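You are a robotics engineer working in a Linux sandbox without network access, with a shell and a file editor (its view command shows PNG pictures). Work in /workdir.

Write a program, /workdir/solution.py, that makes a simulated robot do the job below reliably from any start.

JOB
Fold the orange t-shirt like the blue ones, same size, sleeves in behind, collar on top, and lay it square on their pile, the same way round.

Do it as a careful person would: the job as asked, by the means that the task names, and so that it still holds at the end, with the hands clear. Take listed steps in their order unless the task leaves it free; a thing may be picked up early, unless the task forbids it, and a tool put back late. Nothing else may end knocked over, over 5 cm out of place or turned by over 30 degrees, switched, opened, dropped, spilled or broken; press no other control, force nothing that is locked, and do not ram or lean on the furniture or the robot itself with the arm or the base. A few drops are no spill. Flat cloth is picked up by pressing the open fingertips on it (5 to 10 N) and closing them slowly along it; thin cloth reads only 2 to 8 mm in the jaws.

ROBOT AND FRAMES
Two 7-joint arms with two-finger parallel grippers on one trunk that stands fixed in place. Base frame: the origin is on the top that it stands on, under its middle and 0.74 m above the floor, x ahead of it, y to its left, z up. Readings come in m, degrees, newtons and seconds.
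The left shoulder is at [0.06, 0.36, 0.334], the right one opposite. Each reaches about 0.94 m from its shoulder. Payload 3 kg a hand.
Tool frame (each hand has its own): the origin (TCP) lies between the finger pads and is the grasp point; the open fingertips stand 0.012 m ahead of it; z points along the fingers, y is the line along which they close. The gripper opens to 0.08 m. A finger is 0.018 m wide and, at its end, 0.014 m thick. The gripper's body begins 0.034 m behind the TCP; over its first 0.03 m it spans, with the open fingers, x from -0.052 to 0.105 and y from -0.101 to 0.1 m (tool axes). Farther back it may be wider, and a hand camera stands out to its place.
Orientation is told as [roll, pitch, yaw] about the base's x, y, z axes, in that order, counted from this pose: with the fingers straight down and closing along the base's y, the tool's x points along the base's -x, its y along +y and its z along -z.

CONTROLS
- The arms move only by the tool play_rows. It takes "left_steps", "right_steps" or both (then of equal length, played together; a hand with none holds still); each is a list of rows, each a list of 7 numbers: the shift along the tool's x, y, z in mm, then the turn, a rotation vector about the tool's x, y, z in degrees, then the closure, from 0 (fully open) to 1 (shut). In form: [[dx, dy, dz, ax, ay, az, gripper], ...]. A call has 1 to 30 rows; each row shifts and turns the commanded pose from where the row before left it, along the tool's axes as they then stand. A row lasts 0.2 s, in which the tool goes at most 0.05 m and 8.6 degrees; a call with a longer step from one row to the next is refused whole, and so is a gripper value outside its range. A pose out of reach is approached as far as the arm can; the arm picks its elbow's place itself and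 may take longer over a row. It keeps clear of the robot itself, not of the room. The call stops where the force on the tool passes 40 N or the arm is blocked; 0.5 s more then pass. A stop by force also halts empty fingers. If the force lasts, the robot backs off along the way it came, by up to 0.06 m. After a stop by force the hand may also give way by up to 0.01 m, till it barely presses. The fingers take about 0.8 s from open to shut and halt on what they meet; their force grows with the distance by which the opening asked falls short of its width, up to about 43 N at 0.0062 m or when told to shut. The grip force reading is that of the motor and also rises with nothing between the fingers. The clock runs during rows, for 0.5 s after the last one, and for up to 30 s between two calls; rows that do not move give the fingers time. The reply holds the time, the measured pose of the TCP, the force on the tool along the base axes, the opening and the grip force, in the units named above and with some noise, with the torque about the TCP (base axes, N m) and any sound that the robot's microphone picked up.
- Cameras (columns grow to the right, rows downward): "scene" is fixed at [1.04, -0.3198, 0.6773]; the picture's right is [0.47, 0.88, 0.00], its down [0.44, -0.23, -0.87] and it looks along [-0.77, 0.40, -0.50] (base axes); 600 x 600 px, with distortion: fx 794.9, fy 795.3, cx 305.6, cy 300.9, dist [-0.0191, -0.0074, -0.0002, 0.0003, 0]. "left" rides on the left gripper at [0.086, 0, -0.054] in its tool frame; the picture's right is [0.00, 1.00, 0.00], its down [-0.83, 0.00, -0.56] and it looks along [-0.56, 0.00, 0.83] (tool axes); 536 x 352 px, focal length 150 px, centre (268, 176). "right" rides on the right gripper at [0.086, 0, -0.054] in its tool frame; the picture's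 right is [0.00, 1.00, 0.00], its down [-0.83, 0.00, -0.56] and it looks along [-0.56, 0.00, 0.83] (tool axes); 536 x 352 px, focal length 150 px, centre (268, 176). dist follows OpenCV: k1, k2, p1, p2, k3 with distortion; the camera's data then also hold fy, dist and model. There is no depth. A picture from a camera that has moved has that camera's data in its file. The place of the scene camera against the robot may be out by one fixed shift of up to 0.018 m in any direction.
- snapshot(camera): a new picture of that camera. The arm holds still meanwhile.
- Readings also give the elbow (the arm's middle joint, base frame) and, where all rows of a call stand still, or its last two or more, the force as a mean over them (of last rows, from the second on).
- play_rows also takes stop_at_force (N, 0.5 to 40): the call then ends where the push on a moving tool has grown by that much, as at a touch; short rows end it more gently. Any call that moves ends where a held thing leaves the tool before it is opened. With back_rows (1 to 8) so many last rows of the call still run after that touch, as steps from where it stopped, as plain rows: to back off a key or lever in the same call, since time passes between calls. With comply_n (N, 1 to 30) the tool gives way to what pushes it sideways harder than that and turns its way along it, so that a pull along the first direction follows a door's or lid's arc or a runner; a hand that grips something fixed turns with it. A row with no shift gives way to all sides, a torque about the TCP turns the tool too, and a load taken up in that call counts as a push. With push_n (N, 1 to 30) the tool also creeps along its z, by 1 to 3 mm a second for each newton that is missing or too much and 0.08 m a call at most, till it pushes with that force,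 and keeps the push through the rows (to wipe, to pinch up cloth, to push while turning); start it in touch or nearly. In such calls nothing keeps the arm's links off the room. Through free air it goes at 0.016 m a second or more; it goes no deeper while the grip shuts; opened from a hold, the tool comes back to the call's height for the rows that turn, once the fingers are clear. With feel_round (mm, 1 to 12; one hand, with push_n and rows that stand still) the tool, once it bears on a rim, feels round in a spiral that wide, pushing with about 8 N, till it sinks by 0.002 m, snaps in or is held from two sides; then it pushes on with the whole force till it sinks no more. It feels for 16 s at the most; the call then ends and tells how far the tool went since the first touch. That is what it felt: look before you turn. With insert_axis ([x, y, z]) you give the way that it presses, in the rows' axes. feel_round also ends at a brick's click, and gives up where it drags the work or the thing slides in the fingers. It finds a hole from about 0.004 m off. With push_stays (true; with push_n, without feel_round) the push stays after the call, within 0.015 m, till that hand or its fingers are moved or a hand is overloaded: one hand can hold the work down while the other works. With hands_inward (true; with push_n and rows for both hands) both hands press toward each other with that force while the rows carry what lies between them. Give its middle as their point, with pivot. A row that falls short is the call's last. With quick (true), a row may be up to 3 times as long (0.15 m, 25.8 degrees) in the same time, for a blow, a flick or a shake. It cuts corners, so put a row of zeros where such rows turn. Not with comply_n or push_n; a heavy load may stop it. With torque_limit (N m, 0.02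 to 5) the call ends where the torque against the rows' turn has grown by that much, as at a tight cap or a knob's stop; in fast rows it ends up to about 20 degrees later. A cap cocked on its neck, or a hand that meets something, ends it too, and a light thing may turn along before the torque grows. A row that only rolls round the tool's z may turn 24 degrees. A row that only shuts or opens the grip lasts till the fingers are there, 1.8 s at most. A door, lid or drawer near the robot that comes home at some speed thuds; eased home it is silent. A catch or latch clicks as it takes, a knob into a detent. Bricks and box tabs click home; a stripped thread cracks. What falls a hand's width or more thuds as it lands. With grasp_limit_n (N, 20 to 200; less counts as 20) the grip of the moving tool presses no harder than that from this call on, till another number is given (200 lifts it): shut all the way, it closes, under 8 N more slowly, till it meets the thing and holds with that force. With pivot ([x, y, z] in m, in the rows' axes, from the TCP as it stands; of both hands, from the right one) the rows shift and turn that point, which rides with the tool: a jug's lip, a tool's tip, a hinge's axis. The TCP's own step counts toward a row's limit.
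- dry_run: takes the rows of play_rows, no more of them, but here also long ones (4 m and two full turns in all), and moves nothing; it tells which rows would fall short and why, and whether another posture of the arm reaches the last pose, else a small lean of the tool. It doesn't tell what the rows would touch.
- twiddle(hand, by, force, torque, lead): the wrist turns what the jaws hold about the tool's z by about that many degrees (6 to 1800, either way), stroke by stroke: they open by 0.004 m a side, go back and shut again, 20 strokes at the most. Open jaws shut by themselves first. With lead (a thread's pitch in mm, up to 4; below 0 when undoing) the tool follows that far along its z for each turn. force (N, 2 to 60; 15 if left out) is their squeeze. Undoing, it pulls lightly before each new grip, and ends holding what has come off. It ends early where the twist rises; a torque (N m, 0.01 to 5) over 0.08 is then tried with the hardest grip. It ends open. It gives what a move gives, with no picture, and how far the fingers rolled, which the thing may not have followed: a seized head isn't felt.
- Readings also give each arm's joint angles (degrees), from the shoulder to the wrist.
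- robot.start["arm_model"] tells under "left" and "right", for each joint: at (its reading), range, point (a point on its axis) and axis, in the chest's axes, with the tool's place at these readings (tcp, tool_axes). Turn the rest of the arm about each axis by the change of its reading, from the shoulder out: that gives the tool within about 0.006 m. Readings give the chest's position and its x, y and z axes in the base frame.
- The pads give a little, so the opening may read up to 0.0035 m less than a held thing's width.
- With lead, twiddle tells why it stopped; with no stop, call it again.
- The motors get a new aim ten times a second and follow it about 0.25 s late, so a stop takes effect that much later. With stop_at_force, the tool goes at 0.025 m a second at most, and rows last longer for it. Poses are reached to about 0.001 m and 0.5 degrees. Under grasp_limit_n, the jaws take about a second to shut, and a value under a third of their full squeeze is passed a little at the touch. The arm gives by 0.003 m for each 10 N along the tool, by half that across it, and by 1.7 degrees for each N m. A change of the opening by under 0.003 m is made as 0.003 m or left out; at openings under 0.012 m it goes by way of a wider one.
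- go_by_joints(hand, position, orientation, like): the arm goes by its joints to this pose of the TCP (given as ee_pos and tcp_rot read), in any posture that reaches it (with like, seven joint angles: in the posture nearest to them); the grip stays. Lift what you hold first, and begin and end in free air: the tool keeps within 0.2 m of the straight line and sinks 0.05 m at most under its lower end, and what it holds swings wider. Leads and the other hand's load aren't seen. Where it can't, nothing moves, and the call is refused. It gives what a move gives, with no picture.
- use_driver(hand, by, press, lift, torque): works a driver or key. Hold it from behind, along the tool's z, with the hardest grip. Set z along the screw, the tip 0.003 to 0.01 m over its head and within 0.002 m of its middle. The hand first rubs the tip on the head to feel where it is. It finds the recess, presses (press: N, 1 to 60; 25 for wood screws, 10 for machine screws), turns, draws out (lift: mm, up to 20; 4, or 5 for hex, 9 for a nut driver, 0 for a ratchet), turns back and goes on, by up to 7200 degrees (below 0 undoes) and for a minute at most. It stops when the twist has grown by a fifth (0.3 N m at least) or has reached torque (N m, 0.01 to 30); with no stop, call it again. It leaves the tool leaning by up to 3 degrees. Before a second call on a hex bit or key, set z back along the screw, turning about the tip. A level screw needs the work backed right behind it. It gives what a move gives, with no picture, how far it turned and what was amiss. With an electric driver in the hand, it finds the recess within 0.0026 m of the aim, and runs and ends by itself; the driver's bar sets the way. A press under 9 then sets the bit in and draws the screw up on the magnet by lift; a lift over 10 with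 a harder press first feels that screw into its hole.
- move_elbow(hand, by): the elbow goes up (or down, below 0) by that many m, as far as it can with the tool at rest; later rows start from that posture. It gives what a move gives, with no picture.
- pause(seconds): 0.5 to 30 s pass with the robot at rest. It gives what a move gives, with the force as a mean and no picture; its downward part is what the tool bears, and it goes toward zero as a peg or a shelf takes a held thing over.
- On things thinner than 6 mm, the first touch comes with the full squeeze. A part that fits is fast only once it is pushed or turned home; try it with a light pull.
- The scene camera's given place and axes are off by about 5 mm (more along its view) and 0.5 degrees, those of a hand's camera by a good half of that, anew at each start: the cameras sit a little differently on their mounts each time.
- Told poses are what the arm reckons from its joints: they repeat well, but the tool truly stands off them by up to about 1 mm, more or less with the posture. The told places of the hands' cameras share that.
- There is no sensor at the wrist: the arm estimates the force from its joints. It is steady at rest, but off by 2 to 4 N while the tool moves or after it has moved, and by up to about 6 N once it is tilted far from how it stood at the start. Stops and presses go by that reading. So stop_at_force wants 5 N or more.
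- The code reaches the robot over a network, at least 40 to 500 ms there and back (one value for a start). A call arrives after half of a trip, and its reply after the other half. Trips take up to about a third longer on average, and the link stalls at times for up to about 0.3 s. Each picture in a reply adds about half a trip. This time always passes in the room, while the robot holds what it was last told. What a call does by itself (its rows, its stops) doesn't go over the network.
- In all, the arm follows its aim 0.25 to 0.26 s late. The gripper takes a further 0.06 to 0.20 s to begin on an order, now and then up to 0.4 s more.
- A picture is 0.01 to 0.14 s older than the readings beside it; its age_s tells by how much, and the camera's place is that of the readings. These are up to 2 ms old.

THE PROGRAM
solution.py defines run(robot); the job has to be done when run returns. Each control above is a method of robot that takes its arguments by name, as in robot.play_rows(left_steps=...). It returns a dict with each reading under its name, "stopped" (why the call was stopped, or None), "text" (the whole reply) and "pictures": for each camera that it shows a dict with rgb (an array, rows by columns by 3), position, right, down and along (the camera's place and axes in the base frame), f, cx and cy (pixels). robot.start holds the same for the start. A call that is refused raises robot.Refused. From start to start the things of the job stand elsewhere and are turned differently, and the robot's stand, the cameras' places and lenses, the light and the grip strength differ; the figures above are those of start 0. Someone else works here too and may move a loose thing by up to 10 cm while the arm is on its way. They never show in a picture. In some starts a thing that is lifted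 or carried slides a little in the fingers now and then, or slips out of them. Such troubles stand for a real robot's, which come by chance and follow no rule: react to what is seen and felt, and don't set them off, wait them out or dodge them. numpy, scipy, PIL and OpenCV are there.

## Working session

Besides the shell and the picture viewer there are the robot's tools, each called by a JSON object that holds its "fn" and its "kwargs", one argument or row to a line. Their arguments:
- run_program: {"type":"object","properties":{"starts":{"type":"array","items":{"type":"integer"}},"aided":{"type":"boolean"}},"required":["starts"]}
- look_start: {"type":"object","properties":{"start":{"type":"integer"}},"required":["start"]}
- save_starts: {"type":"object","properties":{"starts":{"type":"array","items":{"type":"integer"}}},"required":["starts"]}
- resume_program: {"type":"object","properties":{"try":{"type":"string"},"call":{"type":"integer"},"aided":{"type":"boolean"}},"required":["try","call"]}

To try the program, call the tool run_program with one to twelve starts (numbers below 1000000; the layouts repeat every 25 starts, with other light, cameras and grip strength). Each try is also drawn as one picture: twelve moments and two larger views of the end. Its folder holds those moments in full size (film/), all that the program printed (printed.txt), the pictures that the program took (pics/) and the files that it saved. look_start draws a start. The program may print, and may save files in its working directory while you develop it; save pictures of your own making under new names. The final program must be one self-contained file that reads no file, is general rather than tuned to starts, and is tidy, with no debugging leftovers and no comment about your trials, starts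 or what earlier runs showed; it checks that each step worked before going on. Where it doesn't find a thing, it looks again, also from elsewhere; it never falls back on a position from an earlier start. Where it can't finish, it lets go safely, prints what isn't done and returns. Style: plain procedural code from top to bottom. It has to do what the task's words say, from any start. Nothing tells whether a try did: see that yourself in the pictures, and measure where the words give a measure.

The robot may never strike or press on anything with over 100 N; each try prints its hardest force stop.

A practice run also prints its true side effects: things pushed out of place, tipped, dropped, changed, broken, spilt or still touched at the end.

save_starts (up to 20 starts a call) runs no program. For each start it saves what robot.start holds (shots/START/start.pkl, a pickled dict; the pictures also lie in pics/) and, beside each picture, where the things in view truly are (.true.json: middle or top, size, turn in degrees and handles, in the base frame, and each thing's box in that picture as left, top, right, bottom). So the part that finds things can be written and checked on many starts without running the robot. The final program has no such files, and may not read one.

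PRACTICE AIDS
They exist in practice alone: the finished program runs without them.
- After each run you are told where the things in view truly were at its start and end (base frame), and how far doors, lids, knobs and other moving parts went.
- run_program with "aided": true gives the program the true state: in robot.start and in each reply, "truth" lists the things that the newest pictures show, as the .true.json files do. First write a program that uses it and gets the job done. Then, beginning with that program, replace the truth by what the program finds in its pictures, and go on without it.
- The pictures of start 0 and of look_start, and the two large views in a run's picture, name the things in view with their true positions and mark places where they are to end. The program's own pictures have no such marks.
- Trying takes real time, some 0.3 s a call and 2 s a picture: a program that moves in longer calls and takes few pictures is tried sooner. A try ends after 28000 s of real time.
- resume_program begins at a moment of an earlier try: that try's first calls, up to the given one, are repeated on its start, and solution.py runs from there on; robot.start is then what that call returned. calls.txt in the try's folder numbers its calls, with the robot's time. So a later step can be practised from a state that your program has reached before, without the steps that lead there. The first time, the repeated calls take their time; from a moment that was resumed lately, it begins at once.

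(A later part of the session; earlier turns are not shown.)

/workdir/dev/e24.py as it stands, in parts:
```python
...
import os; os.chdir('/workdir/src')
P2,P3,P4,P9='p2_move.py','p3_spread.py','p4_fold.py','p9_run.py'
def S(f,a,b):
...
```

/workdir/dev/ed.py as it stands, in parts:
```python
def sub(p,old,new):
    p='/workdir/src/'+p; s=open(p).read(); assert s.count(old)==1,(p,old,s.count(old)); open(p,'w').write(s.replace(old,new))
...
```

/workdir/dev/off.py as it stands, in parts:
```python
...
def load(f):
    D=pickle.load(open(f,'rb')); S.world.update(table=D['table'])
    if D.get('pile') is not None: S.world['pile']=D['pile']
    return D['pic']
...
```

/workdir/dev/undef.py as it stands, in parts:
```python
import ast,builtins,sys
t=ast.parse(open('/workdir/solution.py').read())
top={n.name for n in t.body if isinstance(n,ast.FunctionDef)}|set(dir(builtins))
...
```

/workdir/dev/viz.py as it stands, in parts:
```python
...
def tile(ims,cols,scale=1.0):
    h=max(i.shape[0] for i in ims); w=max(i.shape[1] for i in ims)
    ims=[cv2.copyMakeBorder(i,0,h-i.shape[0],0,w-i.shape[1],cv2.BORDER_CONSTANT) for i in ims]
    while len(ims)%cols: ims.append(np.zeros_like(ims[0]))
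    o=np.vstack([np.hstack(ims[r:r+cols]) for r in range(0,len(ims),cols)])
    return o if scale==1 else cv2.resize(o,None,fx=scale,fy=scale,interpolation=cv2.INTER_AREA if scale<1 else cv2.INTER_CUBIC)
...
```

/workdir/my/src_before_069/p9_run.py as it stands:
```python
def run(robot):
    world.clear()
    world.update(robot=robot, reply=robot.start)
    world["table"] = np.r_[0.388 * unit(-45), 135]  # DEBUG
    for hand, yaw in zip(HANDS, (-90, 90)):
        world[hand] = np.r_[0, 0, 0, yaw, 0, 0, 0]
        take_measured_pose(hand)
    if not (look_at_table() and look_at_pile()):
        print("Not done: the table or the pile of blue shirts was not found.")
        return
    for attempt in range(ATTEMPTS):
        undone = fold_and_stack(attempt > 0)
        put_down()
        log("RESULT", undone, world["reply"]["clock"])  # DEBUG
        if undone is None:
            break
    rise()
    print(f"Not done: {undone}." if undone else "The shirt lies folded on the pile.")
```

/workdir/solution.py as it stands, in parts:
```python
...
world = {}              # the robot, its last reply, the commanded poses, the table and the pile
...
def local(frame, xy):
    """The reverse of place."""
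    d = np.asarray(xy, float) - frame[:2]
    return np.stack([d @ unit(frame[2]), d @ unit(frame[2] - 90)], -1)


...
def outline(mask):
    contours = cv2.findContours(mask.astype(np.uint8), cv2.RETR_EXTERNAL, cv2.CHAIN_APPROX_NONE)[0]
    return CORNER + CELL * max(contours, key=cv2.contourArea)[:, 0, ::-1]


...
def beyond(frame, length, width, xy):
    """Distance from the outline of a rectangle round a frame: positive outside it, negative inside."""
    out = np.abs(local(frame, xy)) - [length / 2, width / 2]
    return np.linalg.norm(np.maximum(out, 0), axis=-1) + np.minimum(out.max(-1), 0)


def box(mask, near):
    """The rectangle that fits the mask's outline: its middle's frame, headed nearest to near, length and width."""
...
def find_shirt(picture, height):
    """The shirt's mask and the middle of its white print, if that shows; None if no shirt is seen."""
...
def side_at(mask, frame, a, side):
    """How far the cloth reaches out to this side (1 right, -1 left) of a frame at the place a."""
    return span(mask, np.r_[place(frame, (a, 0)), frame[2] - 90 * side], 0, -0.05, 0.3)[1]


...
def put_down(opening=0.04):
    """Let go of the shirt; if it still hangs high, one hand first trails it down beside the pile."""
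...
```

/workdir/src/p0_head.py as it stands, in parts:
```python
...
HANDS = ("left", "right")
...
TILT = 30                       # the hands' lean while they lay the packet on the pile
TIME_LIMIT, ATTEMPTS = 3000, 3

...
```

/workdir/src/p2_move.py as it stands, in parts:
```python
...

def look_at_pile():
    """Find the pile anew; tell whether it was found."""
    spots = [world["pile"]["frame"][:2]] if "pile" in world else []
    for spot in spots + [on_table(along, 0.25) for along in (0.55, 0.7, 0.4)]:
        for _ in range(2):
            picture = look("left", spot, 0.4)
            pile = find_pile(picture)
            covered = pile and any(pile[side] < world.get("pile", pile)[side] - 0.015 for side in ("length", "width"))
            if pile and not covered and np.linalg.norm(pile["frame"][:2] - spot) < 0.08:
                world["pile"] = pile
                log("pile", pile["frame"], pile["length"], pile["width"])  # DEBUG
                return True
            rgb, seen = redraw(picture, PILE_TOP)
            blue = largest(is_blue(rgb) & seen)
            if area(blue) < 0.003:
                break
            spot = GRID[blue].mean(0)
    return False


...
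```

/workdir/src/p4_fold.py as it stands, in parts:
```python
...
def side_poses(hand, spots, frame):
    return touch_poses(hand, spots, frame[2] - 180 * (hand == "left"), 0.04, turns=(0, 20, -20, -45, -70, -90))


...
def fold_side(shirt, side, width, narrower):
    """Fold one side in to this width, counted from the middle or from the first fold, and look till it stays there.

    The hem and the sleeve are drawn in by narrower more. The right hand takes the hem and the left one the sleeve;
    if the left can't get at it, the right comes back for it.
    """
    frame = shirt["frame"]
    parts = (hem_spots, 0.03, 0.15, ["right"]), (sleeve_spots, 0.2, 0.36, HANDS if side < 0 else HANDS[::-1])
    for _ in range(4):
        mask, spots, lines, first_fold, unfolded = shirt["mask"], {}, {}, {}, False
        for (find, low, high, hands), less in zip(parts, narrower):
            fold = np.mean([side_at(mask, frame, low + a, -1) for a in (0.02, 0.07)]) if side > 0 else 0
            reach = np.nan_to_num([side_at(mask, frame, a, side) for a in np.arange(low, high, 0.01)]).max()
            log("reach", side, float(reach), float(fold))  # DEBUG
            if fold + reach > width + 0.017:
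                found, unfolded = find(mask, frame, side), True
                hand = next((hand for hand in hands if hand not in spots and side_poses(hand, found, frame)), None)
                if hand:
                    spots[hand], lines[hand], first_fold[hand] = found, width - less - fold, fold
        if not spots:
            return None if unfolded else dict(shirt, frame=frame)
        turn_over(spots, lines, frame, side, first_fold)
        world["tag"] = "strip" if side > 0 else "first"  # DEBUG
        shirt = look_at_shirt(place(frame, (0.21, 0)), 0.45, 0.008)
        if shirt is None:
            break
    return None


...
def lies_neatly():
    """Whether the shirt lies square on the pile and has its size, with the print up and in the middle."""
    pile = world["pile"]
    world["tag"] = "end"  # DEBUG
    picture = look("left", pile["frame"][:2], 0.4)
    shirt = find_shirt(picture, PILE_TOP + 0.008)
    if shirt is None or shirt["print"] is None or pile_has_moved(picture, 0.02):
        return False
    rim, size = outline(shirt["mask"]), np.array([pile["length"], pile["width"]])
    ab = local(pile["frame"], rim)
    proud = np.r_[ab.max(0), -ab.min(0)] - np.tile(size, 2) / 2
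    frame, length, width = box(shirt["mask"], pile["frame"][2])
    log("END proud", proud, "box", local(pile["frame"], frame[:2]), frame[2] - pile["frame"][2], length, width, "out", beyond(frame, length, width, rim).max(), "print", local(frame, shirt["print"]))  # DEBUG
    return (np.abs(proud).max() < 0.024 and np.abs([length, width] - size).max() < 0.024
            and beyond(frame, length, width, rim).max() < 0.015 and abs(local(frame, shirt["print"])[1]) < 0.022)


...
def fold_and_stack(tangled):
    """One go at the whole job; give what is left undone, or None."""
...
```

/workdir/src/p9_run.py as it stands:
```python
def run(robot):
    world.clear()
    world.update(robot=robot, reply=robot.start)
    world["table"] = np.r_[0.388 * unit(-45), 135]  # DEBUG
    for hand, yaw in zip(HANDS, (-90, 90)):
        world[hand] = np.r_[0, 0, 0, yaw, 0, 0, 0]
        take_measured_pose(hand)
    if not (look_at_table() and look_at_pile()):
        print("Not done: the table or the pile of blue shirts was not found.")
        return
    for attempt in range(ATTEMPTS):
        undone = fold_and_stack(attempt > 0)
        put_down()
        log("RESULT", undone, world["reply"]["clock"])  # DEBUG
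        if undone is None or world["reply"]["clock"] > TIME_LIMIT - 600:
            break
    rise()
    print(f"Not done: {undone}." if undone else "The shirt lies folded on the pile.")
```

View /workdir/my/a.png

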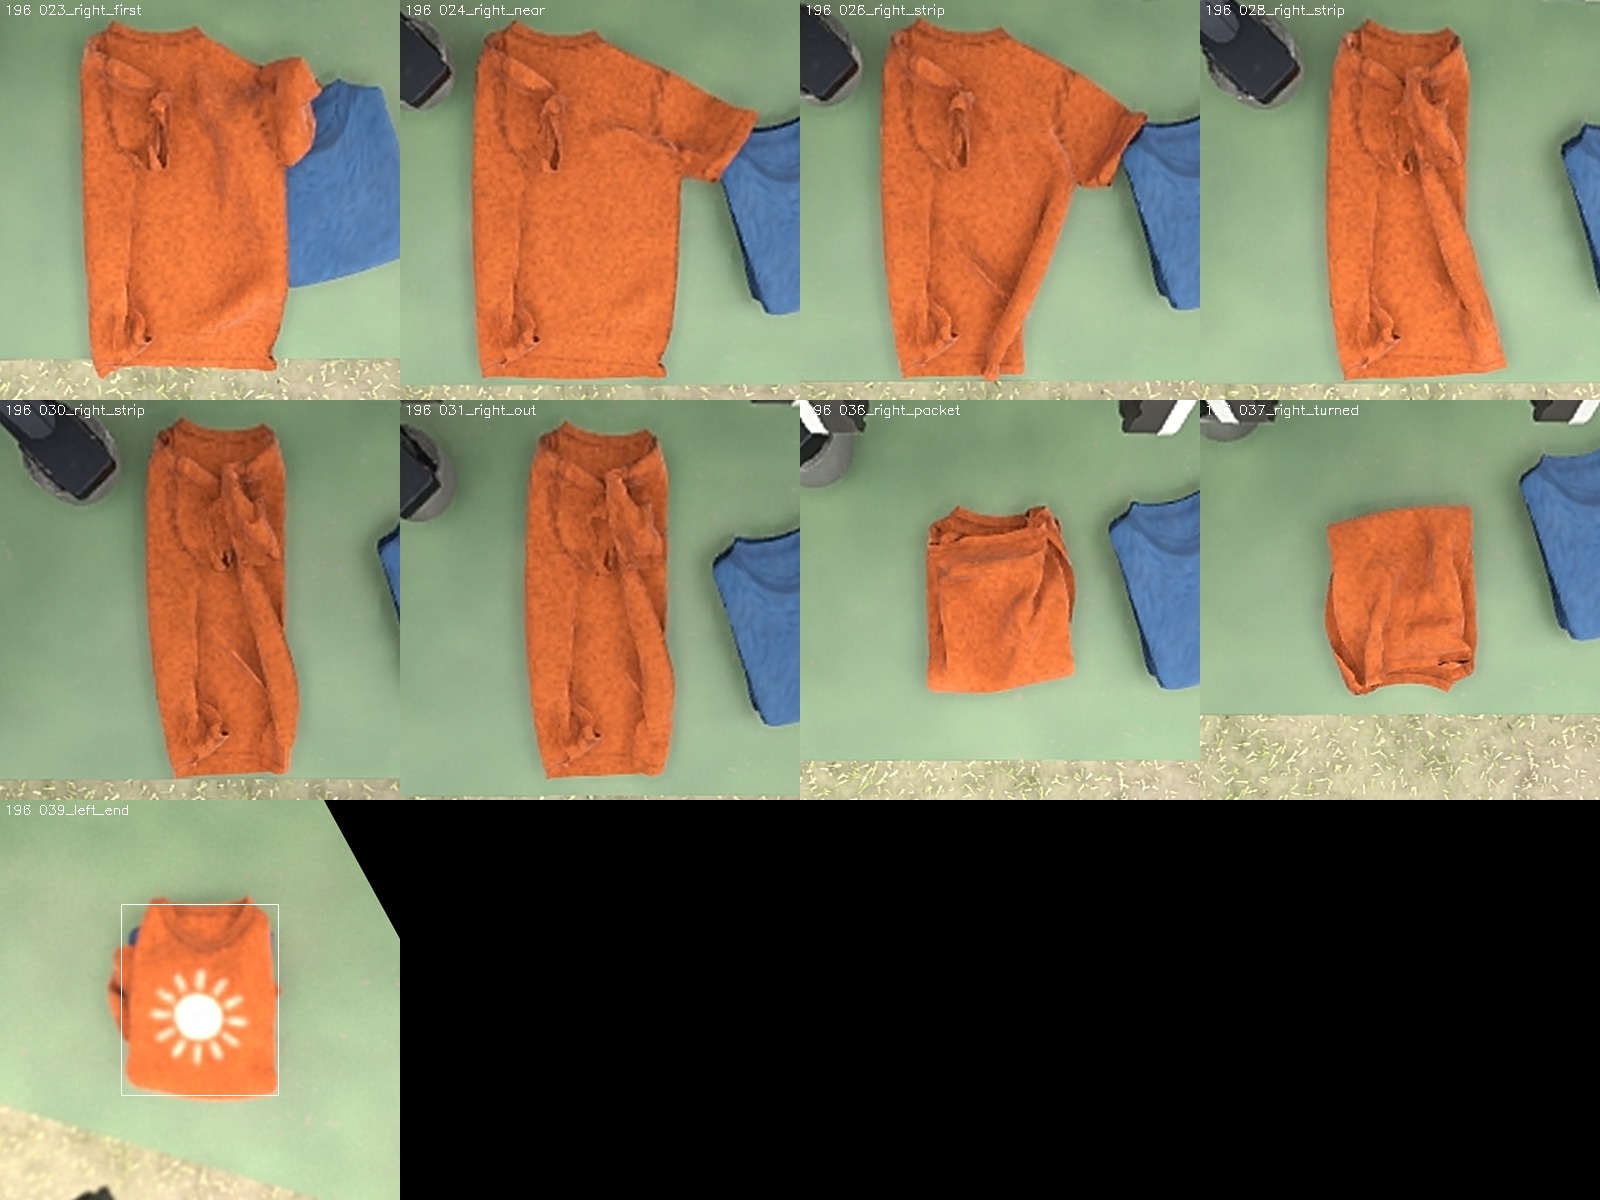

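```bash
cd /workdir; for d in runs/06[5-9]_start*; do if grep -q "STEP fold_far" $d/log.txt 2>/dev/null; then echo "$d: $(grep -E "^side 1|^RESULT|^END" $d/log.txt | sed -E "s/^side 1 (\{[^}]*\}).*/\1/; s/^END proud (\[[^]]*\]).* out ([0-9.]*).*/END \1 \2/" | tr '\n' ' ')"; fi; done; cat dev/close.py
```

```text
runs/065_start75: {'l': 0.084, 'r': 0.056} END [0.004, 0.012, 0.009, 0.019] 0.016 RESULT it does not lie neatly on the pile 399.5 RESULT respread False 910.3 
runs/065_start77: {'l': 0.079, 'r': 0.072} END [0.019, -0.005, 0.006, 0.006] 0.006 RESULT None 424.4 RESULT respread True 853.3 
runs/065_start78: {'l': 0.087, 'r': 0.066} END [0.012, -0.004, 0.002, 0.002] 0.012 RESULT None 342.7 RESULT respread False 891.6 
runs/065_start79: {'l': 0.084, 'r': 0.068} END [0.012, 0.023, 0.0, 0.004] 0.029 RESULT it does not lie neatly on the pile 331.6 RESULT respread False 907.3 
runs/065_start80: {'l': 0.074, 'r': 0.056} END [0.004, -0.007, 0.01, 0.012] 0.01 RESULT None 321.6 RESULT respread False 895.9 
runs/065_start81: {'l': 0.077, 'r': 0.065} END [0.015, -0.001, 0.001, -0.003] 0.006 RESULT None 336.5 RESULT respread False 904.9 
runs/065_start82: {'l': 0.092, 'r': 0.059} END [-0.0, 0.006, 0.007, 0.003] 0.007 RESULT None 648.7 RESULT respread False 891.4 
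runs/065_start83: {'l': 0.088, 'r': 0.075} END [0.011, 0.002, 0.006, 0.007] 0.012 RESULT None 420.1 RESULT respread False 913.5 
runs/065_start84: {'l': 0.084, 'r': 0.067} END [0.019, -0.003, 0.004, 0.003] 0.005 RESULT None 379.4 RESULT respread False 903.5 
runs/065_start85: {'l': 0.095, 'r': 0.081} END [0.001, -0.003, 0.001, -0.0] 0.006 RESULT None 321.2 RESULT respread True 834.1 
runs/065_start86: {'l': 0.079, 'r': 0.063} END [0.005, 0.019, 0.004, 0.011] 0.011 RESULT None 376.8 RESULT respread False 885.1 
runs/068_start100: {'l': 0.091, 'r': 0.072} END [0.018, 0.001, 0.007, 0.011] 0.012 RESULT None 364.5 RESULT shake lost 432.3 
runs/068_start101: {'l': 0.09, 'r': 0.075} END [0.007, 0.0, 0.003, 0.003] 0.009 RESULT None 402.0 
runs/068_start103: {'l': 0.091, 'r': 0.069} END [0.015, 0.004, 0.013, 0.001] 0.009 RESULT None 379.1 
runs/068_start121: {'r': 0.076} {'l': 0.1} {'l': 0.101} RESULT it is folded, but not on the pile 423.5 
runs/068_start125: {'l': 0.084, 'r': 0.073} END [-0.007, 0.013, 0.006, 0.01] 0.025 RESULT it does not lie neatly on the pile 433.1 
runs/068_start126: {'l': 0.089, 'r': 0.075} END [0.005, -0.002, 0.009, 0.005] 0.009 RESULT None 467.9 
runs/068_start151: {'l': 0.091, 'r': 0.065} END [-0.007, -0.001, 0.014, 0.006] 0.006 RESULT None 369.2 
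runs/068_start93: {'r': 0.075} {'l': 0.096} END [0.002, 0.004, 0.002, 0.017] 0.021 RESULT it does not lie neatly on the pile 407.2 
runs/068_start96: {'r': 0.076} {'l': 0.1} {'l': 0.102} RESULT it is not folded in half 477.0 
runs/068_start97: {'r': 0.072} {'r': 0.101} END [0.008, 0.02, 0.001, 0.014] 0.011 RESULT it does not lie neatly on the pile 424.2 
runs/068_start98: {'l': 0.103, 'r': 0.08} END [0.013, -0.001, 0.009, 0.005] 0.008 RESULT None 370.2 
runs/069_start162: {'r': 0.067, 'l': 0.09} END [-0.007, 0.001, 0.017, -0.004] 0.009 RESULT None 424.1 
runs/069_start163: {'r': 0.067, 'l': 0.08} END [0.007, -0.002, -0.001, -0.004] 0.007 RESULT None 342.6 RESULT shake stopped 443.2 
runs/069_start165: {'r': 0.088, 'l': 0.104} END [0.01, 0.011, 0.003, 0.006] 0.011 RESULT None 401.1 
runs/069_start166: {'r': 0.084, 'l': 0.103} END [-0.001, 0.002, 0.009, -0.004] 0.01 RESULT None 401.3 
runs/069_start168: {'r': 0.057} {'r': 0.082} END [0.011, 0.012, 0.005, -0.0] 0.008 RESULT None 410.6 
runs/069_start169: {'r': 0.06, 'l': 0.082} END [0.017, 0.002, 0.001, 0.008] 0.008 RESULT None 359.7 RESULT shake stopped 460.5 
runs/069_start170: {'r': 0.075, 'l': 0.092} END [0.01, -0.005, 0.01, 0.011] 0.008 RESULT None 368.0 RESULT shake stopped 432.9 
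runs/069_start172: {'r': 0.066, 'l': 0.093} END [-0.006, 0.003, 0.007, 0.017] 0.01 RESULT None 410.7 
runs/069_start175: {'r': 0.069} {'r': 0.101} END [-0.003, 0.006, 0.008, 0.007] 0.008 RESULT None 420.3 
runs/069_start196: {'r': 0.074} {'r': 0.092} {'r': 0.085} END [0.013, 0.006, 0.009, 0.02] 0.013 RESULT None 533.4 
runs/069_start197: {'r': 0.065, 'l': 0.079} END [-0.012, 0.003, 0.015, 0.006] 0.012 RESULT None 424.1 
import sys,os,re,pickle
sys.path.insert(0,'/workdir/dev')
from viz import *
# close.py run tagregex size cols [starts] : close-ups centred on the orange (maps) or crops (scene)
run,rx,size,mc=sys.argv[1],sys.argv[2],int(sys.argv[3]),int(sys.argv[4])
dirs=[f'/workdir/runs/{run}_start{s}' for s in sys.argv[5:]] or sorted(glob.glob(f'/workdir/runs/{run}_start*'),key=lambda d:int(d.split('start')[-1]))
H=float(os.environ.get('H',0.17)); ims=[]
for d in dirs:
    fs=[f for f in sorted(glob.glob(d+'/v*.pkl')) if re.search(rx,os.path.basename(f))]
    if os.environ.get('SEL'): fs=eval('fs[%s]'%os.environ['SEL'])
    row=[]
    for f in fs:
        D=pickle.load(open(f,'rb')); p=D['pic']
        if 'scene' in f or 'raw' in f:
            c=[int(x) for x in os.environ.get('CROP','0,600,0,600').split(',')]
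            im=p['rgb'][...,::-1]
            if 'scene' in f: im=im[c[2]:c[3],c[0]:c[1]]
            im=cv2.resize(im,(size,int(size*im.shape[0]/im.shape[1])),interpolation=cv2.INTER_AREA)
        else:
            end='end' in f; z=0.055 if end else 0.01
            if end: O,T=D['pile']['frame'][:2],D['pile']['frame'][2]
            else:
                T=135; big=frame(p,np.array([0.35,0.05]),T,-0.35,0.35,0.35,0.005,z,0).astype(float)
                m=(big[...,2]>1.35*big[...,1])&(big[...,2]>1.9*big[...,0]); r,c=np.nonzero(m)
                O=np.array([0.35,0.05])+(0.35-(r.min()+r.max())/2*0.005)*unit(135)+((c.min()+c.max())/2*0.005-0.35)*unit(45)
            res=2*H/size; im=np.ascontiguousarray(frame(p,O,T,-H,H,H,res,z,0))
            if end:
                w,l=0.189/2/res,0.229/2/res; cv2.rectangle(im,(int(size/2-w),int(size/2-l)),(int(size/2+w),int(size/2+l)),(255,255,255),1)
        im=np.ascontiguousarray(im); cv2.putText(im,d.split('_')[-1][5:]+' '+os.path.basename(f)[1:-4],(4,14),0,0.45,(255,255,255),1); row.append(im)
    if not os.environ.get('FLOW') and row:
        while len(row)%mc: row.append(np.zeros_like(row[0]))
    ims+=row
cv2.imwrite('/workdir/my/a.png',tile(ims,mc))
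```

```bash
cd /workdir; ls runs/069_start196 | grep -v "^v0" ; ls runs/069_start196/pics | head; head -c 1500 runs/069_start196/calls.txt; cat runs/069_start196/pics/$(ls runs/069_start196/pics | grep json | tail -1); nproc
```

```text
calls.txt
film
film.png
log.txt
pics
printed.txt
solution.py
000_left.json
000_left.png
000_right.json
000_right.png
000_scene.json
000_scene.png
001_left.json
001_left.png
005_right.json
005_right.png
1 0.2 s snapshot
2 3.8 s play_rows
3 8.5 s play_rows
4 8.9 s snapshot
5 13.4 s play_rows
6 16.1 s play_rows
7 16.5 s snapshot
8 18.3 s play_rows
9 18.8 s snapshot
10 22.0 s play_rows
11 26.3 s play_rows
12 26.7 s snapshot
13 30.0 s play_rows
14 32.8 s play_rows
15 34.9 s play_rows
16 35.4 s dry_run
17 35.8 s dry_run
18 36.3 s dry_run
19 37.9 s play_rows
20 38.3 s snapshot
21 39.0 s snapshot
22 41.0 s play_rows
23 42.6 s play_rows
24 43.8 s play_rows
25 45.0 s play_rows
26 50.9 s play_rows
27 52.6 s play_rows
28 54.4 s play_rows
29 56.2 s play_rows
30 57.7 s play_rows
31 59.3 s play_rows
32 60.8 s play_rows
33 62.0 s play_rows
34 63.2 s play_rows
35 64.3 s play_rows
36 65.5 s play_rows
37 65.9 s snapshot
38 67.9 s play_rows
39 69.5 s play_rows
40 70.6 s play_rows
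41 71.0 s snapshot
42 72.9 s play_rows
43 74.5 s play_rows
44 76.3 s play_rows
45 78.4 s play_rows
46 84.4 s play_rows
47 85.7 s play_rows
48 89.5 s play_rows
49 93.6 s play_rows
50 94.0 s snapshot
51 99.0 s play_rows
52 102.5 s play_rows
53 102.9 s dry_run
54 104.3 s play_rows
55 104.7 s snapshot
56 105.4 s snapshot
57 107.4 s play_rows
58 108.8 s play_rows
59 109.9 s play_rows
60 111.1 s play_rows
61 117.0 s play_rows
62 118.8 s play_rows
63 121.1 s play_rows
64 123.1 s play_rows
65 124.2 s play_rows
66 125.4 s play_rows
67 126.5 s play_rows
68 127.7 s play_rows
69 128.1 s snapshot
70 130.2 s play_rows
71 131.8 s play_rows
72 133.1 s play_rows
73 133.6 s snapshot
74 135.1 s move_elbow
75 136.3 s play_rows
76 137.5 s{"position": [0.4461, 0.2088, 0.3998], "right": [1.0, 0.0022, 0.0027], "down": [0.0015, -0.9696, 0.2448], "along": [0.0031, -0.2448, -0.9696], "f": 150.4, "cx": 268.0, "cy": 176.0, "age_s": 0.03}2
```

```bash
cd /workdir; cat > dev/bulge.py <<'EOF'
import sys,glob,pickle,numpy as np
sys.path.insert(0,'/workdir')
import solution as S
S.log=lambda *a:None
for f in sorted(glob.glob('/workdir/runs/06[4-9]_start*/v*_end.pkl')):
    D=pickle.load(open(f,'rb')); S.world.update(table=D['table'],pile=D['pile']); pile=D['pile']
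    sh=S.find_shirt(D['pic'],S.PILE_TOP+0.008)
    if sh is None: continue
    m=sh['mask']; rim=S.outline(m); size=np.array([pile['length'],pile['width']])
    ab=S.local(pile['frame'],rim); proud=np.r_[ab.max(0),-ab.min(0)]-np.tile(size,2)/2
    fr,l,w=S.box(m,pile['frame'][2])
    e=np.array([[S.side_at(m,fr,a,s) for a in np.linspace(-0.09,0.07,17)] for s in (1,-1)])
    print(f.split('/')[3],np.round(proud,3),'out %.3f'%S.beyond(fr,l,w,rim).max(),'w %.3f'%w,'bulge',np.round(e.max(1)-np.quantile(e,0.25,axis=1),3),np.round(e.max(1)-np.median(e,axis=1),3))
EOF
python3 dev/bulge.py
```

```text
065_start75 [0.004 0.012 0.009 0.019] out 0.016 w 0.193 bulge [0.011 0.02 ] [0.008 0.015]
065_start77 [ 0.019 -0.005  0.006  0.006] out 0.006 w 0.173 bulge [0.004 0.003] [0.003 0.003]
065_start78 [ 0.012 -0.004  0.002  0.002] out 0.012 w 0.177 bulge [0.006 0.004] [0.004 0.003]
065_start79 [0.012 0.023 0.    0.004] out 0.029 w 0.181 bulge [0.034 0.004] [0.029 0.004]
065_start80 [ 0.004 -0.007  0.01   0.012] out 0.010 w 0.170 bulge [0.01  0.013] [0.009 0.01 ]
065_start81 [ 0.015 -0.001  0.001 -0.003] out 0.006 w 0.172 bulge [0.008 0.005] [0.006 0.003]
065_start82 [-0.     0.006  0.007  0.003] out 0.007 w 0.183 bulge [0.008 0.005] [0.006 0.004]
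065_start83 [0.011 0.002 0.006 0.007] out 0.012 w 0.186 bulge [0.005 0.005] [0.003 0.003]
065_start84 [ 0.019 -0.003  0.004  0.003] out 0.005 w 0.176 bulge [0.005 0.003] [0.004 0.003]
065_start85 [ 0.001 -0.003  0.001 -0.   ] out 0.006 w 0.178 bulge [0.008 0.002] [0.006 0.001]
065_start86 [0.005 0.019 0.004 0.011] out 0.011 w 0.197 bulge [0.017 0.004] [0.008 0.002]
066_start79 [-0.003 -0.005  0.005 -0.001] out 0.007 w 0.176 bulge [0.002 0.001] [0.001 0.001]Traceback (most recent call last):
  File "/workdir/dev/bulge.py", line 6, in <module>
    D=pickle.load(open(f,'rb')); S.world.update(table=D['table'],pile=D['pile']); pile=D['pile']
                                                      ~^^^^^^^^^
KeyError: 'table'
```

```bash
cd /workdir; sed -i "s/    D=pickle.load(open(f,'rb')); S.world/    D=pickle.load(open(f,'rb'))\n    if 'table' not in D: continue\n    S.world/" dev/bulge.py; python3 dev/bulge.py | tail -24
```

```text
065_start85 [ 0.001 -0.003  0.001 -0.   ] out 0.006 w 0.178 bulge [0.008 0.002] [0.006 0.001]
065_start86 [0.005 0.019 0.004 0.011] out 0.011 w 0.197 bulge [0.017 0.004] [0.008 0.002]
066_start79 [-0.003 -0.005  0.005 -0.001] out 0.007 w 0.176 bulge [0.002 0.001] [0.001 0.001]
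067_start79 [ 0.002 -0.008  0.003  0.002] out 0.010 w 0.177 bulge [0.002 0.002] [0.002 0.001]
068_start100 [0.018 0.001 0.007 0.011] out 0.012 w 0.188 bulge [0.003 0.003] [0.003 0.002]
068_start101 [0.007 0.    0.003 0.003] out 0.009 w 0.178 bulge [0.007 0.002] [0.004 0.001]
068_start103 [0.015 0.004 0.013 0.001] out 0.009 w 0.177 bulge [0.006 0.005] [0.004 0.003]
068_start125 [-0.007  0.013  0.006  0.01 ] out 0.025 w 0.184 bulge [0.003 0.028] [0.002 0.025]
068_start126 [ 0.005 -0.002  0.009  0.005] out 0.009 w 0.180 bulge [0.004 0.003] [0.003 0.002]
068_start151 [-0.007 -0.001  0.014  0.006] out 0.006 w 0.181 bulge [0.005 0.008] [0.002 0.006]
068_start93 [0.002 0.004 0.002 0.017] out 0.021 w 0.182 bulge [0.002 0.027] [0.002 0.023]
068_start97 [0.008 0.02  0.001 0.014] out 0.011 w 0.209 bulge [0.005 0.011] [0.002 0.005]
068_start98 [ 0.013 -0.001  0.009  0.005] out 0.008 w 0.187 bulge [0.001 0.004] [0.001 0.003]
069_start162 [-0.007  0.001  0.017 -0.004] out 0.009 w 0.174 bulge [0.007 0.002] [0.004 0.001]
069_start163 [ 0.007 -0.002 -0.001 -0.004] out 0.007 w 0.172 bulge [0.004 0.003] [0.003 0.002]
069_start165 [0.01  0.011 0.003 0.006] out 0.011 w 0.186 bulge [0.014 0.007] [0.011 0.004]
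069_start166 [-0.001  0.002  0.009 -0.004] out 0.010 w 0.175 bulge [0.006 0.004] [0.005 0.002]
069_start168 [ 0.011  0.012  0.005 -0.   ] out 0.008 w 0.182 bulge [0.01  0.004] [0.009 0.003]
069_start169 [0.017 0.002 0.001 0.008] out 0.008 w 0.182 bulge [0.014 0.005] [0.007 0.004]
069_start170 [ 0.01  -0.005  0.01   0.011] out 0.008 w 0.184 bulge [0.005 0.007] [0.003 0.004]
069_start172 [-0.006  0.003  0.007  0.017] out 0.010 w 0.193 bulge [0.008 0.009] [0.005 0.005]
069_start175 [-0.003  0.006  0.008  0.007] out 0.008 w 0.188 bulge [0.001 0.007] [0.001 0.005]
069_start196 [0.013 0.006 0.009 0.02 ] out 0.013 w 0.186 bulge [0.011 0.017] [0.009 0.01 ]
069_start197 [-0.012  0.003  0.015  0.006] out 0.012 w 0.182 bulge [0.009 0.007] [0.008 0.006]
```

```bash
cd /workdir; cp -r src my/src_before_070; cat > /tmp/e.py <<'EOF'
import sys; sys.path.insert(0,'/workdir/dev')
from ed import sub
sub('p4_fold.py','''    The hem and the sleeve are drawn in by narrower more. The right hand takes the hem and the left one the sleeve;
    if the left can't get at it, the right comes back for it.
    """
    frame = shirt["frame"]
    parts = (hem_spots, 0.03, 0.15, ["right"]), (sleeve_spots, 0.2, 0.36, HANDS if side < 0 else HANDS[::-1])
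    for _ in range(4):
        mask, spots, lines, first_fold, unfolded = shirt["mask"], {}, {}, {}, False
        for (find, low, high, hands), less in zip(parts, narrower):
''','''    The hem and the sleeve are drawn in by narrower more. The right hand takes the hem and the left one the sleeve;
    if the left can't get at the sleeve, the right takes that first and comes back for the hem.
    """
    frame = shirt["frame"]
    for _ in range(4):
        mask, spots, lines, first_fold, unfolded = shirt["mask"], {}, {}, {}, False
        for (find, low, high), less in zip(((hem_spots, 0.03, 0.15), (sleeve_spots, 0.2, 0.36)), narrower):
''')
sub('p4_fold.py','''                hand = next((hand for hand in hands if hand not in spots and side_poses(hand, found, frame)), None)
''','''                hands = ["right"] if find is hem_spots else HANDS if spots or side < 0 else HANDS[::-1]
                hand = next((hand for hand in hands if side_poses(hand, found, frame)), None)
''')
sub('p4_fold.py','''    return (np.abs(proud).max() < 0.024 and np.abs([length, width] - size).max() < 0.024
            and beyond(frame, length, width, rim).max() < 0.015 and abs(local(frame, shirt["print"])[1]) < 0.022)
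''','''    sides = np.array([[side_at(shirt["mask"], frame, a, side) for a in np.linspace(-0.09, 0.07, 17)] for side in (1, -1)])
    sticking_out = np.r_[beyond(frame, length, width, rim), sides.max(1) - np.quantile(sides, 0.25, axis=1)]
    return (np.abs(proud).max() < 0.024 and np.abs([length, width] - size).max() < 0.024
            and sticking_out.max() < 0.015 and abs(local(frame, shirt["print"])[1]) < 0.022)
''')
EOF
python3 /tmp/e.py; cat > src/final.sh <<'EOF'
#!/bin/bash
cd /workdir/src; cat p0_head.py p1_see.py p2_move.py p3_spread.py p4_fold.py p9_run.py | grep -v "# DEBUG" | python3 -c "
import sys,re
t=sys.stdin.read()
t=re.sub(r'\n{4,}','\n\n\n',t).rstrip()+'\n'
open('/workdir/solution.py','w').write(t)"; python3 -m py_compile ../solution.py && wc -l ../solution.py
EOF
chmod +x src/final.sh; src/final.sh; python3 dev/undef.py; grep -n "DEBUG\|log(\|tag\|pickle\|scene" solution.py | grep -v stage; awk 'length>130' solution.py | wc -l; awk 'length>120' solution.py | wc -l
```

```text
1231 ../solution.py
unused top set()
127:    shade = np.log(rgb.sum(-1) + 1)
197:        signs.append((reach[1] - reach[0]) / 0.006 + np.log(lines[collar].mean()) / 0.4)
2
18
```

```bash
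cd /workdir; sed -i 's/^TIME_LIMIT, ATTEMPTS = 3000, 3/TIME_LIMIT, ATTEMPTS = 1200, 4/' src/p0_head.py; src/final.sh; sed -n 1,50p solution.py; grep -n -B3 -A2 "^# -----" solution.py | sed -n 1,80p; grep -n -B4 "^def twisted" solution.py; tail -50 solution.py; python3 -m pyflakes solution.py 2>&1 | head; awk 'length>124 {print FILENAME": "FNR": "length}' solution.py
```

```text
1231 ../solution.py
"""Spread the orange t-shirt, fold it like the blue ones and lay it on their pile.

Lengths are in metres, angles in degrees. A heading is a direction on the table, counted from the
base's x axis. A place on the shirt is (a, b): a from the hem toward the collar, b to the right.
"""
import itertools

import cv2
import numpy as np
from scipy import ndimage, optimize
from scipy.spatial.transform import Rotation

HANDS = ("left", "right")
OTHER = {"left": "right", "right": "left"}
SHOULDER = {"left": np.array([0.06, 0.36, 0.334]), "right": np.array([0.06, -0.36, 0.334])}
DOWN = np.diag([-1.0, 1.0, -1.0])
PILE_TOP = 0.042
APART, FOREARM = 0.172, 0.02    # the room that the arms need between them, and what a forearm needs more
TILT = 30                       # the hands' lean while they lay the packet on the pile
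TIME_LIMIT, ATTEMPTS = 1200, 4

# The underside of a hand in its tool frame, without the fingers: the body and the camera.
UNDERSIDE = np.array([(x, y, -0.034) for x in (-0.05, 0, 0.035) for y in np.linspace(-0.1, 0.1, 7)]
                     + [(x, y, -0.034) for x in (0.07, 0.107) for y in (-0.03, 0.03)])

# Half the outline of the flat shirt, without its sleeve.
HALF_WIDTH, LENGTH = 0.158, 0.43
BODY = np.array([(0, 0), (0, HALF_WIDTH), (0.25, HALF_WIDTH), (0.39, 0.13), (LENGTH, 0.047), (0.415, 0)])

# Pictures are redrawn as maps of the table with square cells.
CELL = 0.002
CORNER = np.array([-0.1, -0.4])
GRID = np.stack(np.meshgrid(np.arange(-0.1, 0.95, CELL), np.arange(-0.4, 0.75, CELL), indexing="ij"), -1)

world = {}              # the robot, its last reply, the commanded poses, the table and the pile


# ---------------------------------------------------------------- plane geometry

def unit(angle):
    return np.array([np.cos(np.radians(angle)), np.sin(np.radians(angle))])


def heading(vector):
    return float(np.degrees(np.arctan2(vector[1], vector[0])))


def wrap(angle, near=0.0):
    return (angle - near + 180) % 360 - 180 + near

35-world = {}              # the robot, its last reply, the commanded poses, the table and the pile
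36-
37-
38:# ---------------------------------------------------------------- plane geometry
39-
40-def unit(angle):
--
68-    return np.stack([np.interp(steps, gone, points[:, k]) for k in (0, 1)], -1)
69-
70-
71:# ---------------------------------------------------------------- pictures as maps
72-
73-def sample(image, xy):
--
153-    return np.r_[place(frame, (rim.min(0) + rim.max(0)) / 2), angle], *(np.ptp(rim, axis=0) + CELL)
154-
155-
156:# ---------------------------------------------------------------- finding things
157-
158-def find_table(picture):
--
308-    return span(mask, np.r_[place(frame, (a, 0)), frame[2] - 90 * side], 0, -0.05, 0.3)[1]
309-
310-
311:# ---------------------------------------------------------------- moving the arms
312-# A pose is [x, y, z, yaw, lean toward x, lean toward y, closure]; a stage holds a pose for one or both hands.
313-
--
572-    return None
573-
574-
575:# ---------------------------------------------------------------- touching the cloth
576-
577-def touch_poses(hand, spots, yaw, opening, leans=(0, 10, -10, 20), turns=(0, 20, -20), tilt=(0, 0)):
--
705-    """Take both hands along a way of points (a, z) on the axis of a frame, the left hand on the frame's right."""
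706-    points = np.vstack([along_path(way, step - 0.001), way[-1]])[1:]
707-    return move([both(place(frame, (a, 0)), frame[2] - 90, gap, z, splay, tilt) for a, z in points])
708:# ---------------------------------------------------------------- spreading the shirt
709-
710-def free_lane(reach, across):
--
931-    return None
932-
933-
934:# ---------------------------------------------------------------- folding
935-
936-def sleeve_spots(mask, frame, side):
494-    picture["opening"] = world["reply"][hand + "_opening"]
495-    return picture
496-
497-
498:def twisted(hand, limit=55):
            and sticking_out.max() < 0.015 and abs(local(frame, shirt["print"])[1]) < 0.022)


def look_at_table():
    """Find the table's front edge, first from where the hands are, then from above it; tell whether it was found."""
    for hand, lift in (("left", 0), ("right", 0), ("right", 0.08), ("right", 0.08)):
        if lift:
            move([{hand: changed(world[hand], z=world[hand][2] + lift)}])
        rough = find_table(photo(hand))
        if rough is not None:
            world["table"] = rough
            fine = find_table(look("right", on_table(0.29, 0.23), 0.5))
            world["table"] = rough if fine is None else fine
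            return True
    return False


def fold_and_stack(tangled):
    """One go at the whole job; give what is left undone, or None."""
    shirt = spread(tangled)
    if shirt is None:
        return "the orange shirt could not be spread out"
    for step, undone in ((fold_near_side, "its first side is not folded in"),
                         (fold_far_side, "its second side is not folded in"),
                         (move_out, "it is not folded in half"),
                         (fold_in_half, "it is not folded in half"),
                         (turn_round, "it is folded, but not on the pile"),
                         (lay_on_pile, "it does not lie neatly on the pile")):
        shirt = step(shirt)
        if shirt is None:
            return undone
    return None


def run(robot):
    world.clear()
    world.update(robot=robot, reply=robot.start)
    for hand, yaw in zip(HANDS, (-90, 90)):
        world[hand] = np.r_[0, 0, 0, yaw, 0, 0, 0]
        take_measured_pose(hand)
    if not (look_at_table() and look_at_pile()):
        print("Not done: the table or the pile of blue shirts was not found.")
        return
    for attempt in range(ATTEMPTS):
        undone = fold_and_stack(attempt > 0)
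        put_down()
        if undone is None or world["reply"]["clock"] > TIME_LIMIT - 600:
            break
    rise()
    print(f"Not done: {undone}." if undone else "The shirt lies folded on the pile.")
python3.13: No module named pyflakes
solution.py: 395: 129
solution.py: 403: 126
solution.py: 417: 126
solution.py: 599: 125
solution.py: 608: 130
solution.py: 628: 127
solution.py: 718: 126
solution.py: 750: 129
solution.py: 842: 129
solution.py: 848: 129
solution.py: 875: 128
solution.py: 993: 126
solution.py: 1048: 133
solution.py: 1157: 134
```

```bash
cd /workdir; cat > /tmp/e.py <<'EOF'
import sys,re; sys.path.insert(0,'/workdir/dev')
from ed import sub
p=open('/workdir/src/p4_fold.py').read()
i,j=p.index('def look_at_table'),p.index('def fold_and_stack')
table=p[i:j]
open('/workdir/src/p4_fold.py','w').write(p[:i]+'# ---------------------------------------------------------------- the whole job\n\n'+p[j:])
sub('p2_move.py','def look_at_pile():',table+'def look_at_pile():')
m=open('/workdir/src/p2_move.py').read().rstrip()+'\n\n\n'
open('/workdir/src/p2_move.py','w').write(m)
sub('p9_run.py','''        undone = fold_and_stack(attempt > 0)
        put_down()
''','''        try:
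            undone = fold_and_stack(attempt > 0)
        except robot.Refused as refusal:
            undone = f"a move was refused ({refusal})"
        put_down()
''')
sub('p9_run.py','''        if undone is None or world["reply"]["clock"] > TIME_LIMIT - 600:
            break
''','''        if undone is None or attempt == ATTEMPTS - 1 or world["reply"]["clock"] > TIME_LIMIT - ATTEMPT_TIME:
            break
        print(f"Shaking the shirt out to begin again: {undone}.")
''')
sub('p0_head.py','TIME_LIMIT, ATTEMPTS = 1200, 4','''ATTEMPTS, ATTEMPT_TIME = 4, 600
TIME_LIMIT = 1200               # seconds after which the shirt is not spread out again''')
EOF
python3 /tmp/e.py; src/final.sh; python3 dev/undef.py; grep -n -B3 "spreading the shirt" solution.py; tail -42 solution.py
```

```text
1240 ../solution.py
undefined run {'refusal'}
unused top set()
722-    return move([both(place(frame, (a, 0)), frame[2] - 90, gap, z, splay, tilt) for a, z in points])
723-
724-
725:# ---------------------------------------------------------------- spreading the shirt
            and sticking_out.max() < 0.015 and abs(local(frame, shirt["print"])[1]) < 0.022)


# ---------------------------------------------------------------- the whole job

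def fold_and_stack(tangled):
    """One go at the whole job; give what is left undone, or None."""
    shirt = spread(tangled)
    if shirt is None:
        return "the orange shirt could not be spread out"
    for step, undone in ((fold_near_side, "its first side is not folded in"),
                         (fold_far_side, "its second side is not folded in"),
                         (move_out, "it is not folded in half"),
                         (fold_in_half, "it is not folded in half"),
                         (turn_round, "it is folded, but not on the pile"),
                         (lay_on_pile, "it does not lie neatly on the pile")):
        shirt = step(shirt)
        if shirt is None:
            return undone
    return None


def run(robot):
    world.clear()
    world.update(robot=robot, reply=robot.start)
    for hand, yaw in zip(HANDS, (-90, 90)):
        world[hand] = np.r_[0, 0, 0, yaw, 0, 0, 0]
        take_measured_pose(hand)
    if not (look_at_table() and look_at_pile()):
        print("Not done: the table or the pile of blue shirts was not found.")
        return
    for attempt in range(ATTEMPTS):
        try:
            undone = fold_and_stack(attempt > 0)
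        except robot.Refused as refusal:
            undone = f"a move was refused ({refusal})"
        put_down()
        if undone is None or attempt == ATTEMPTS - 1 or world["reply"]["clock"] > TIME_LIMIT - ATTEMPT_TIME:
            break
        print(f"Shaking the shirt out to begin again: {undone}.")
    rise()
    print(f"Not done: {undone}." if undone else "The shirt lies folded on the pile.")
```

```bash
cd /workdir; H=0.24 SEL="-4:" python3 dev/close.py 065 "_strip|_out|_packet|_turned|right_end|left_end" 320 4 75 79 86; cp my/a.png my/b.png; H=0.24 SEL="-4:" python3 dev/close.py 068 "_strip|_out|_packet|_turned|left_end" 320 4 125 93; python3 -c "
import cv2,numpy as np
cv2.imwrite('my/a.png',np.vstack([cv2.imread('my/b.png'),cv2.imread('my/a.png')]))"
```

```text
(no output)
```

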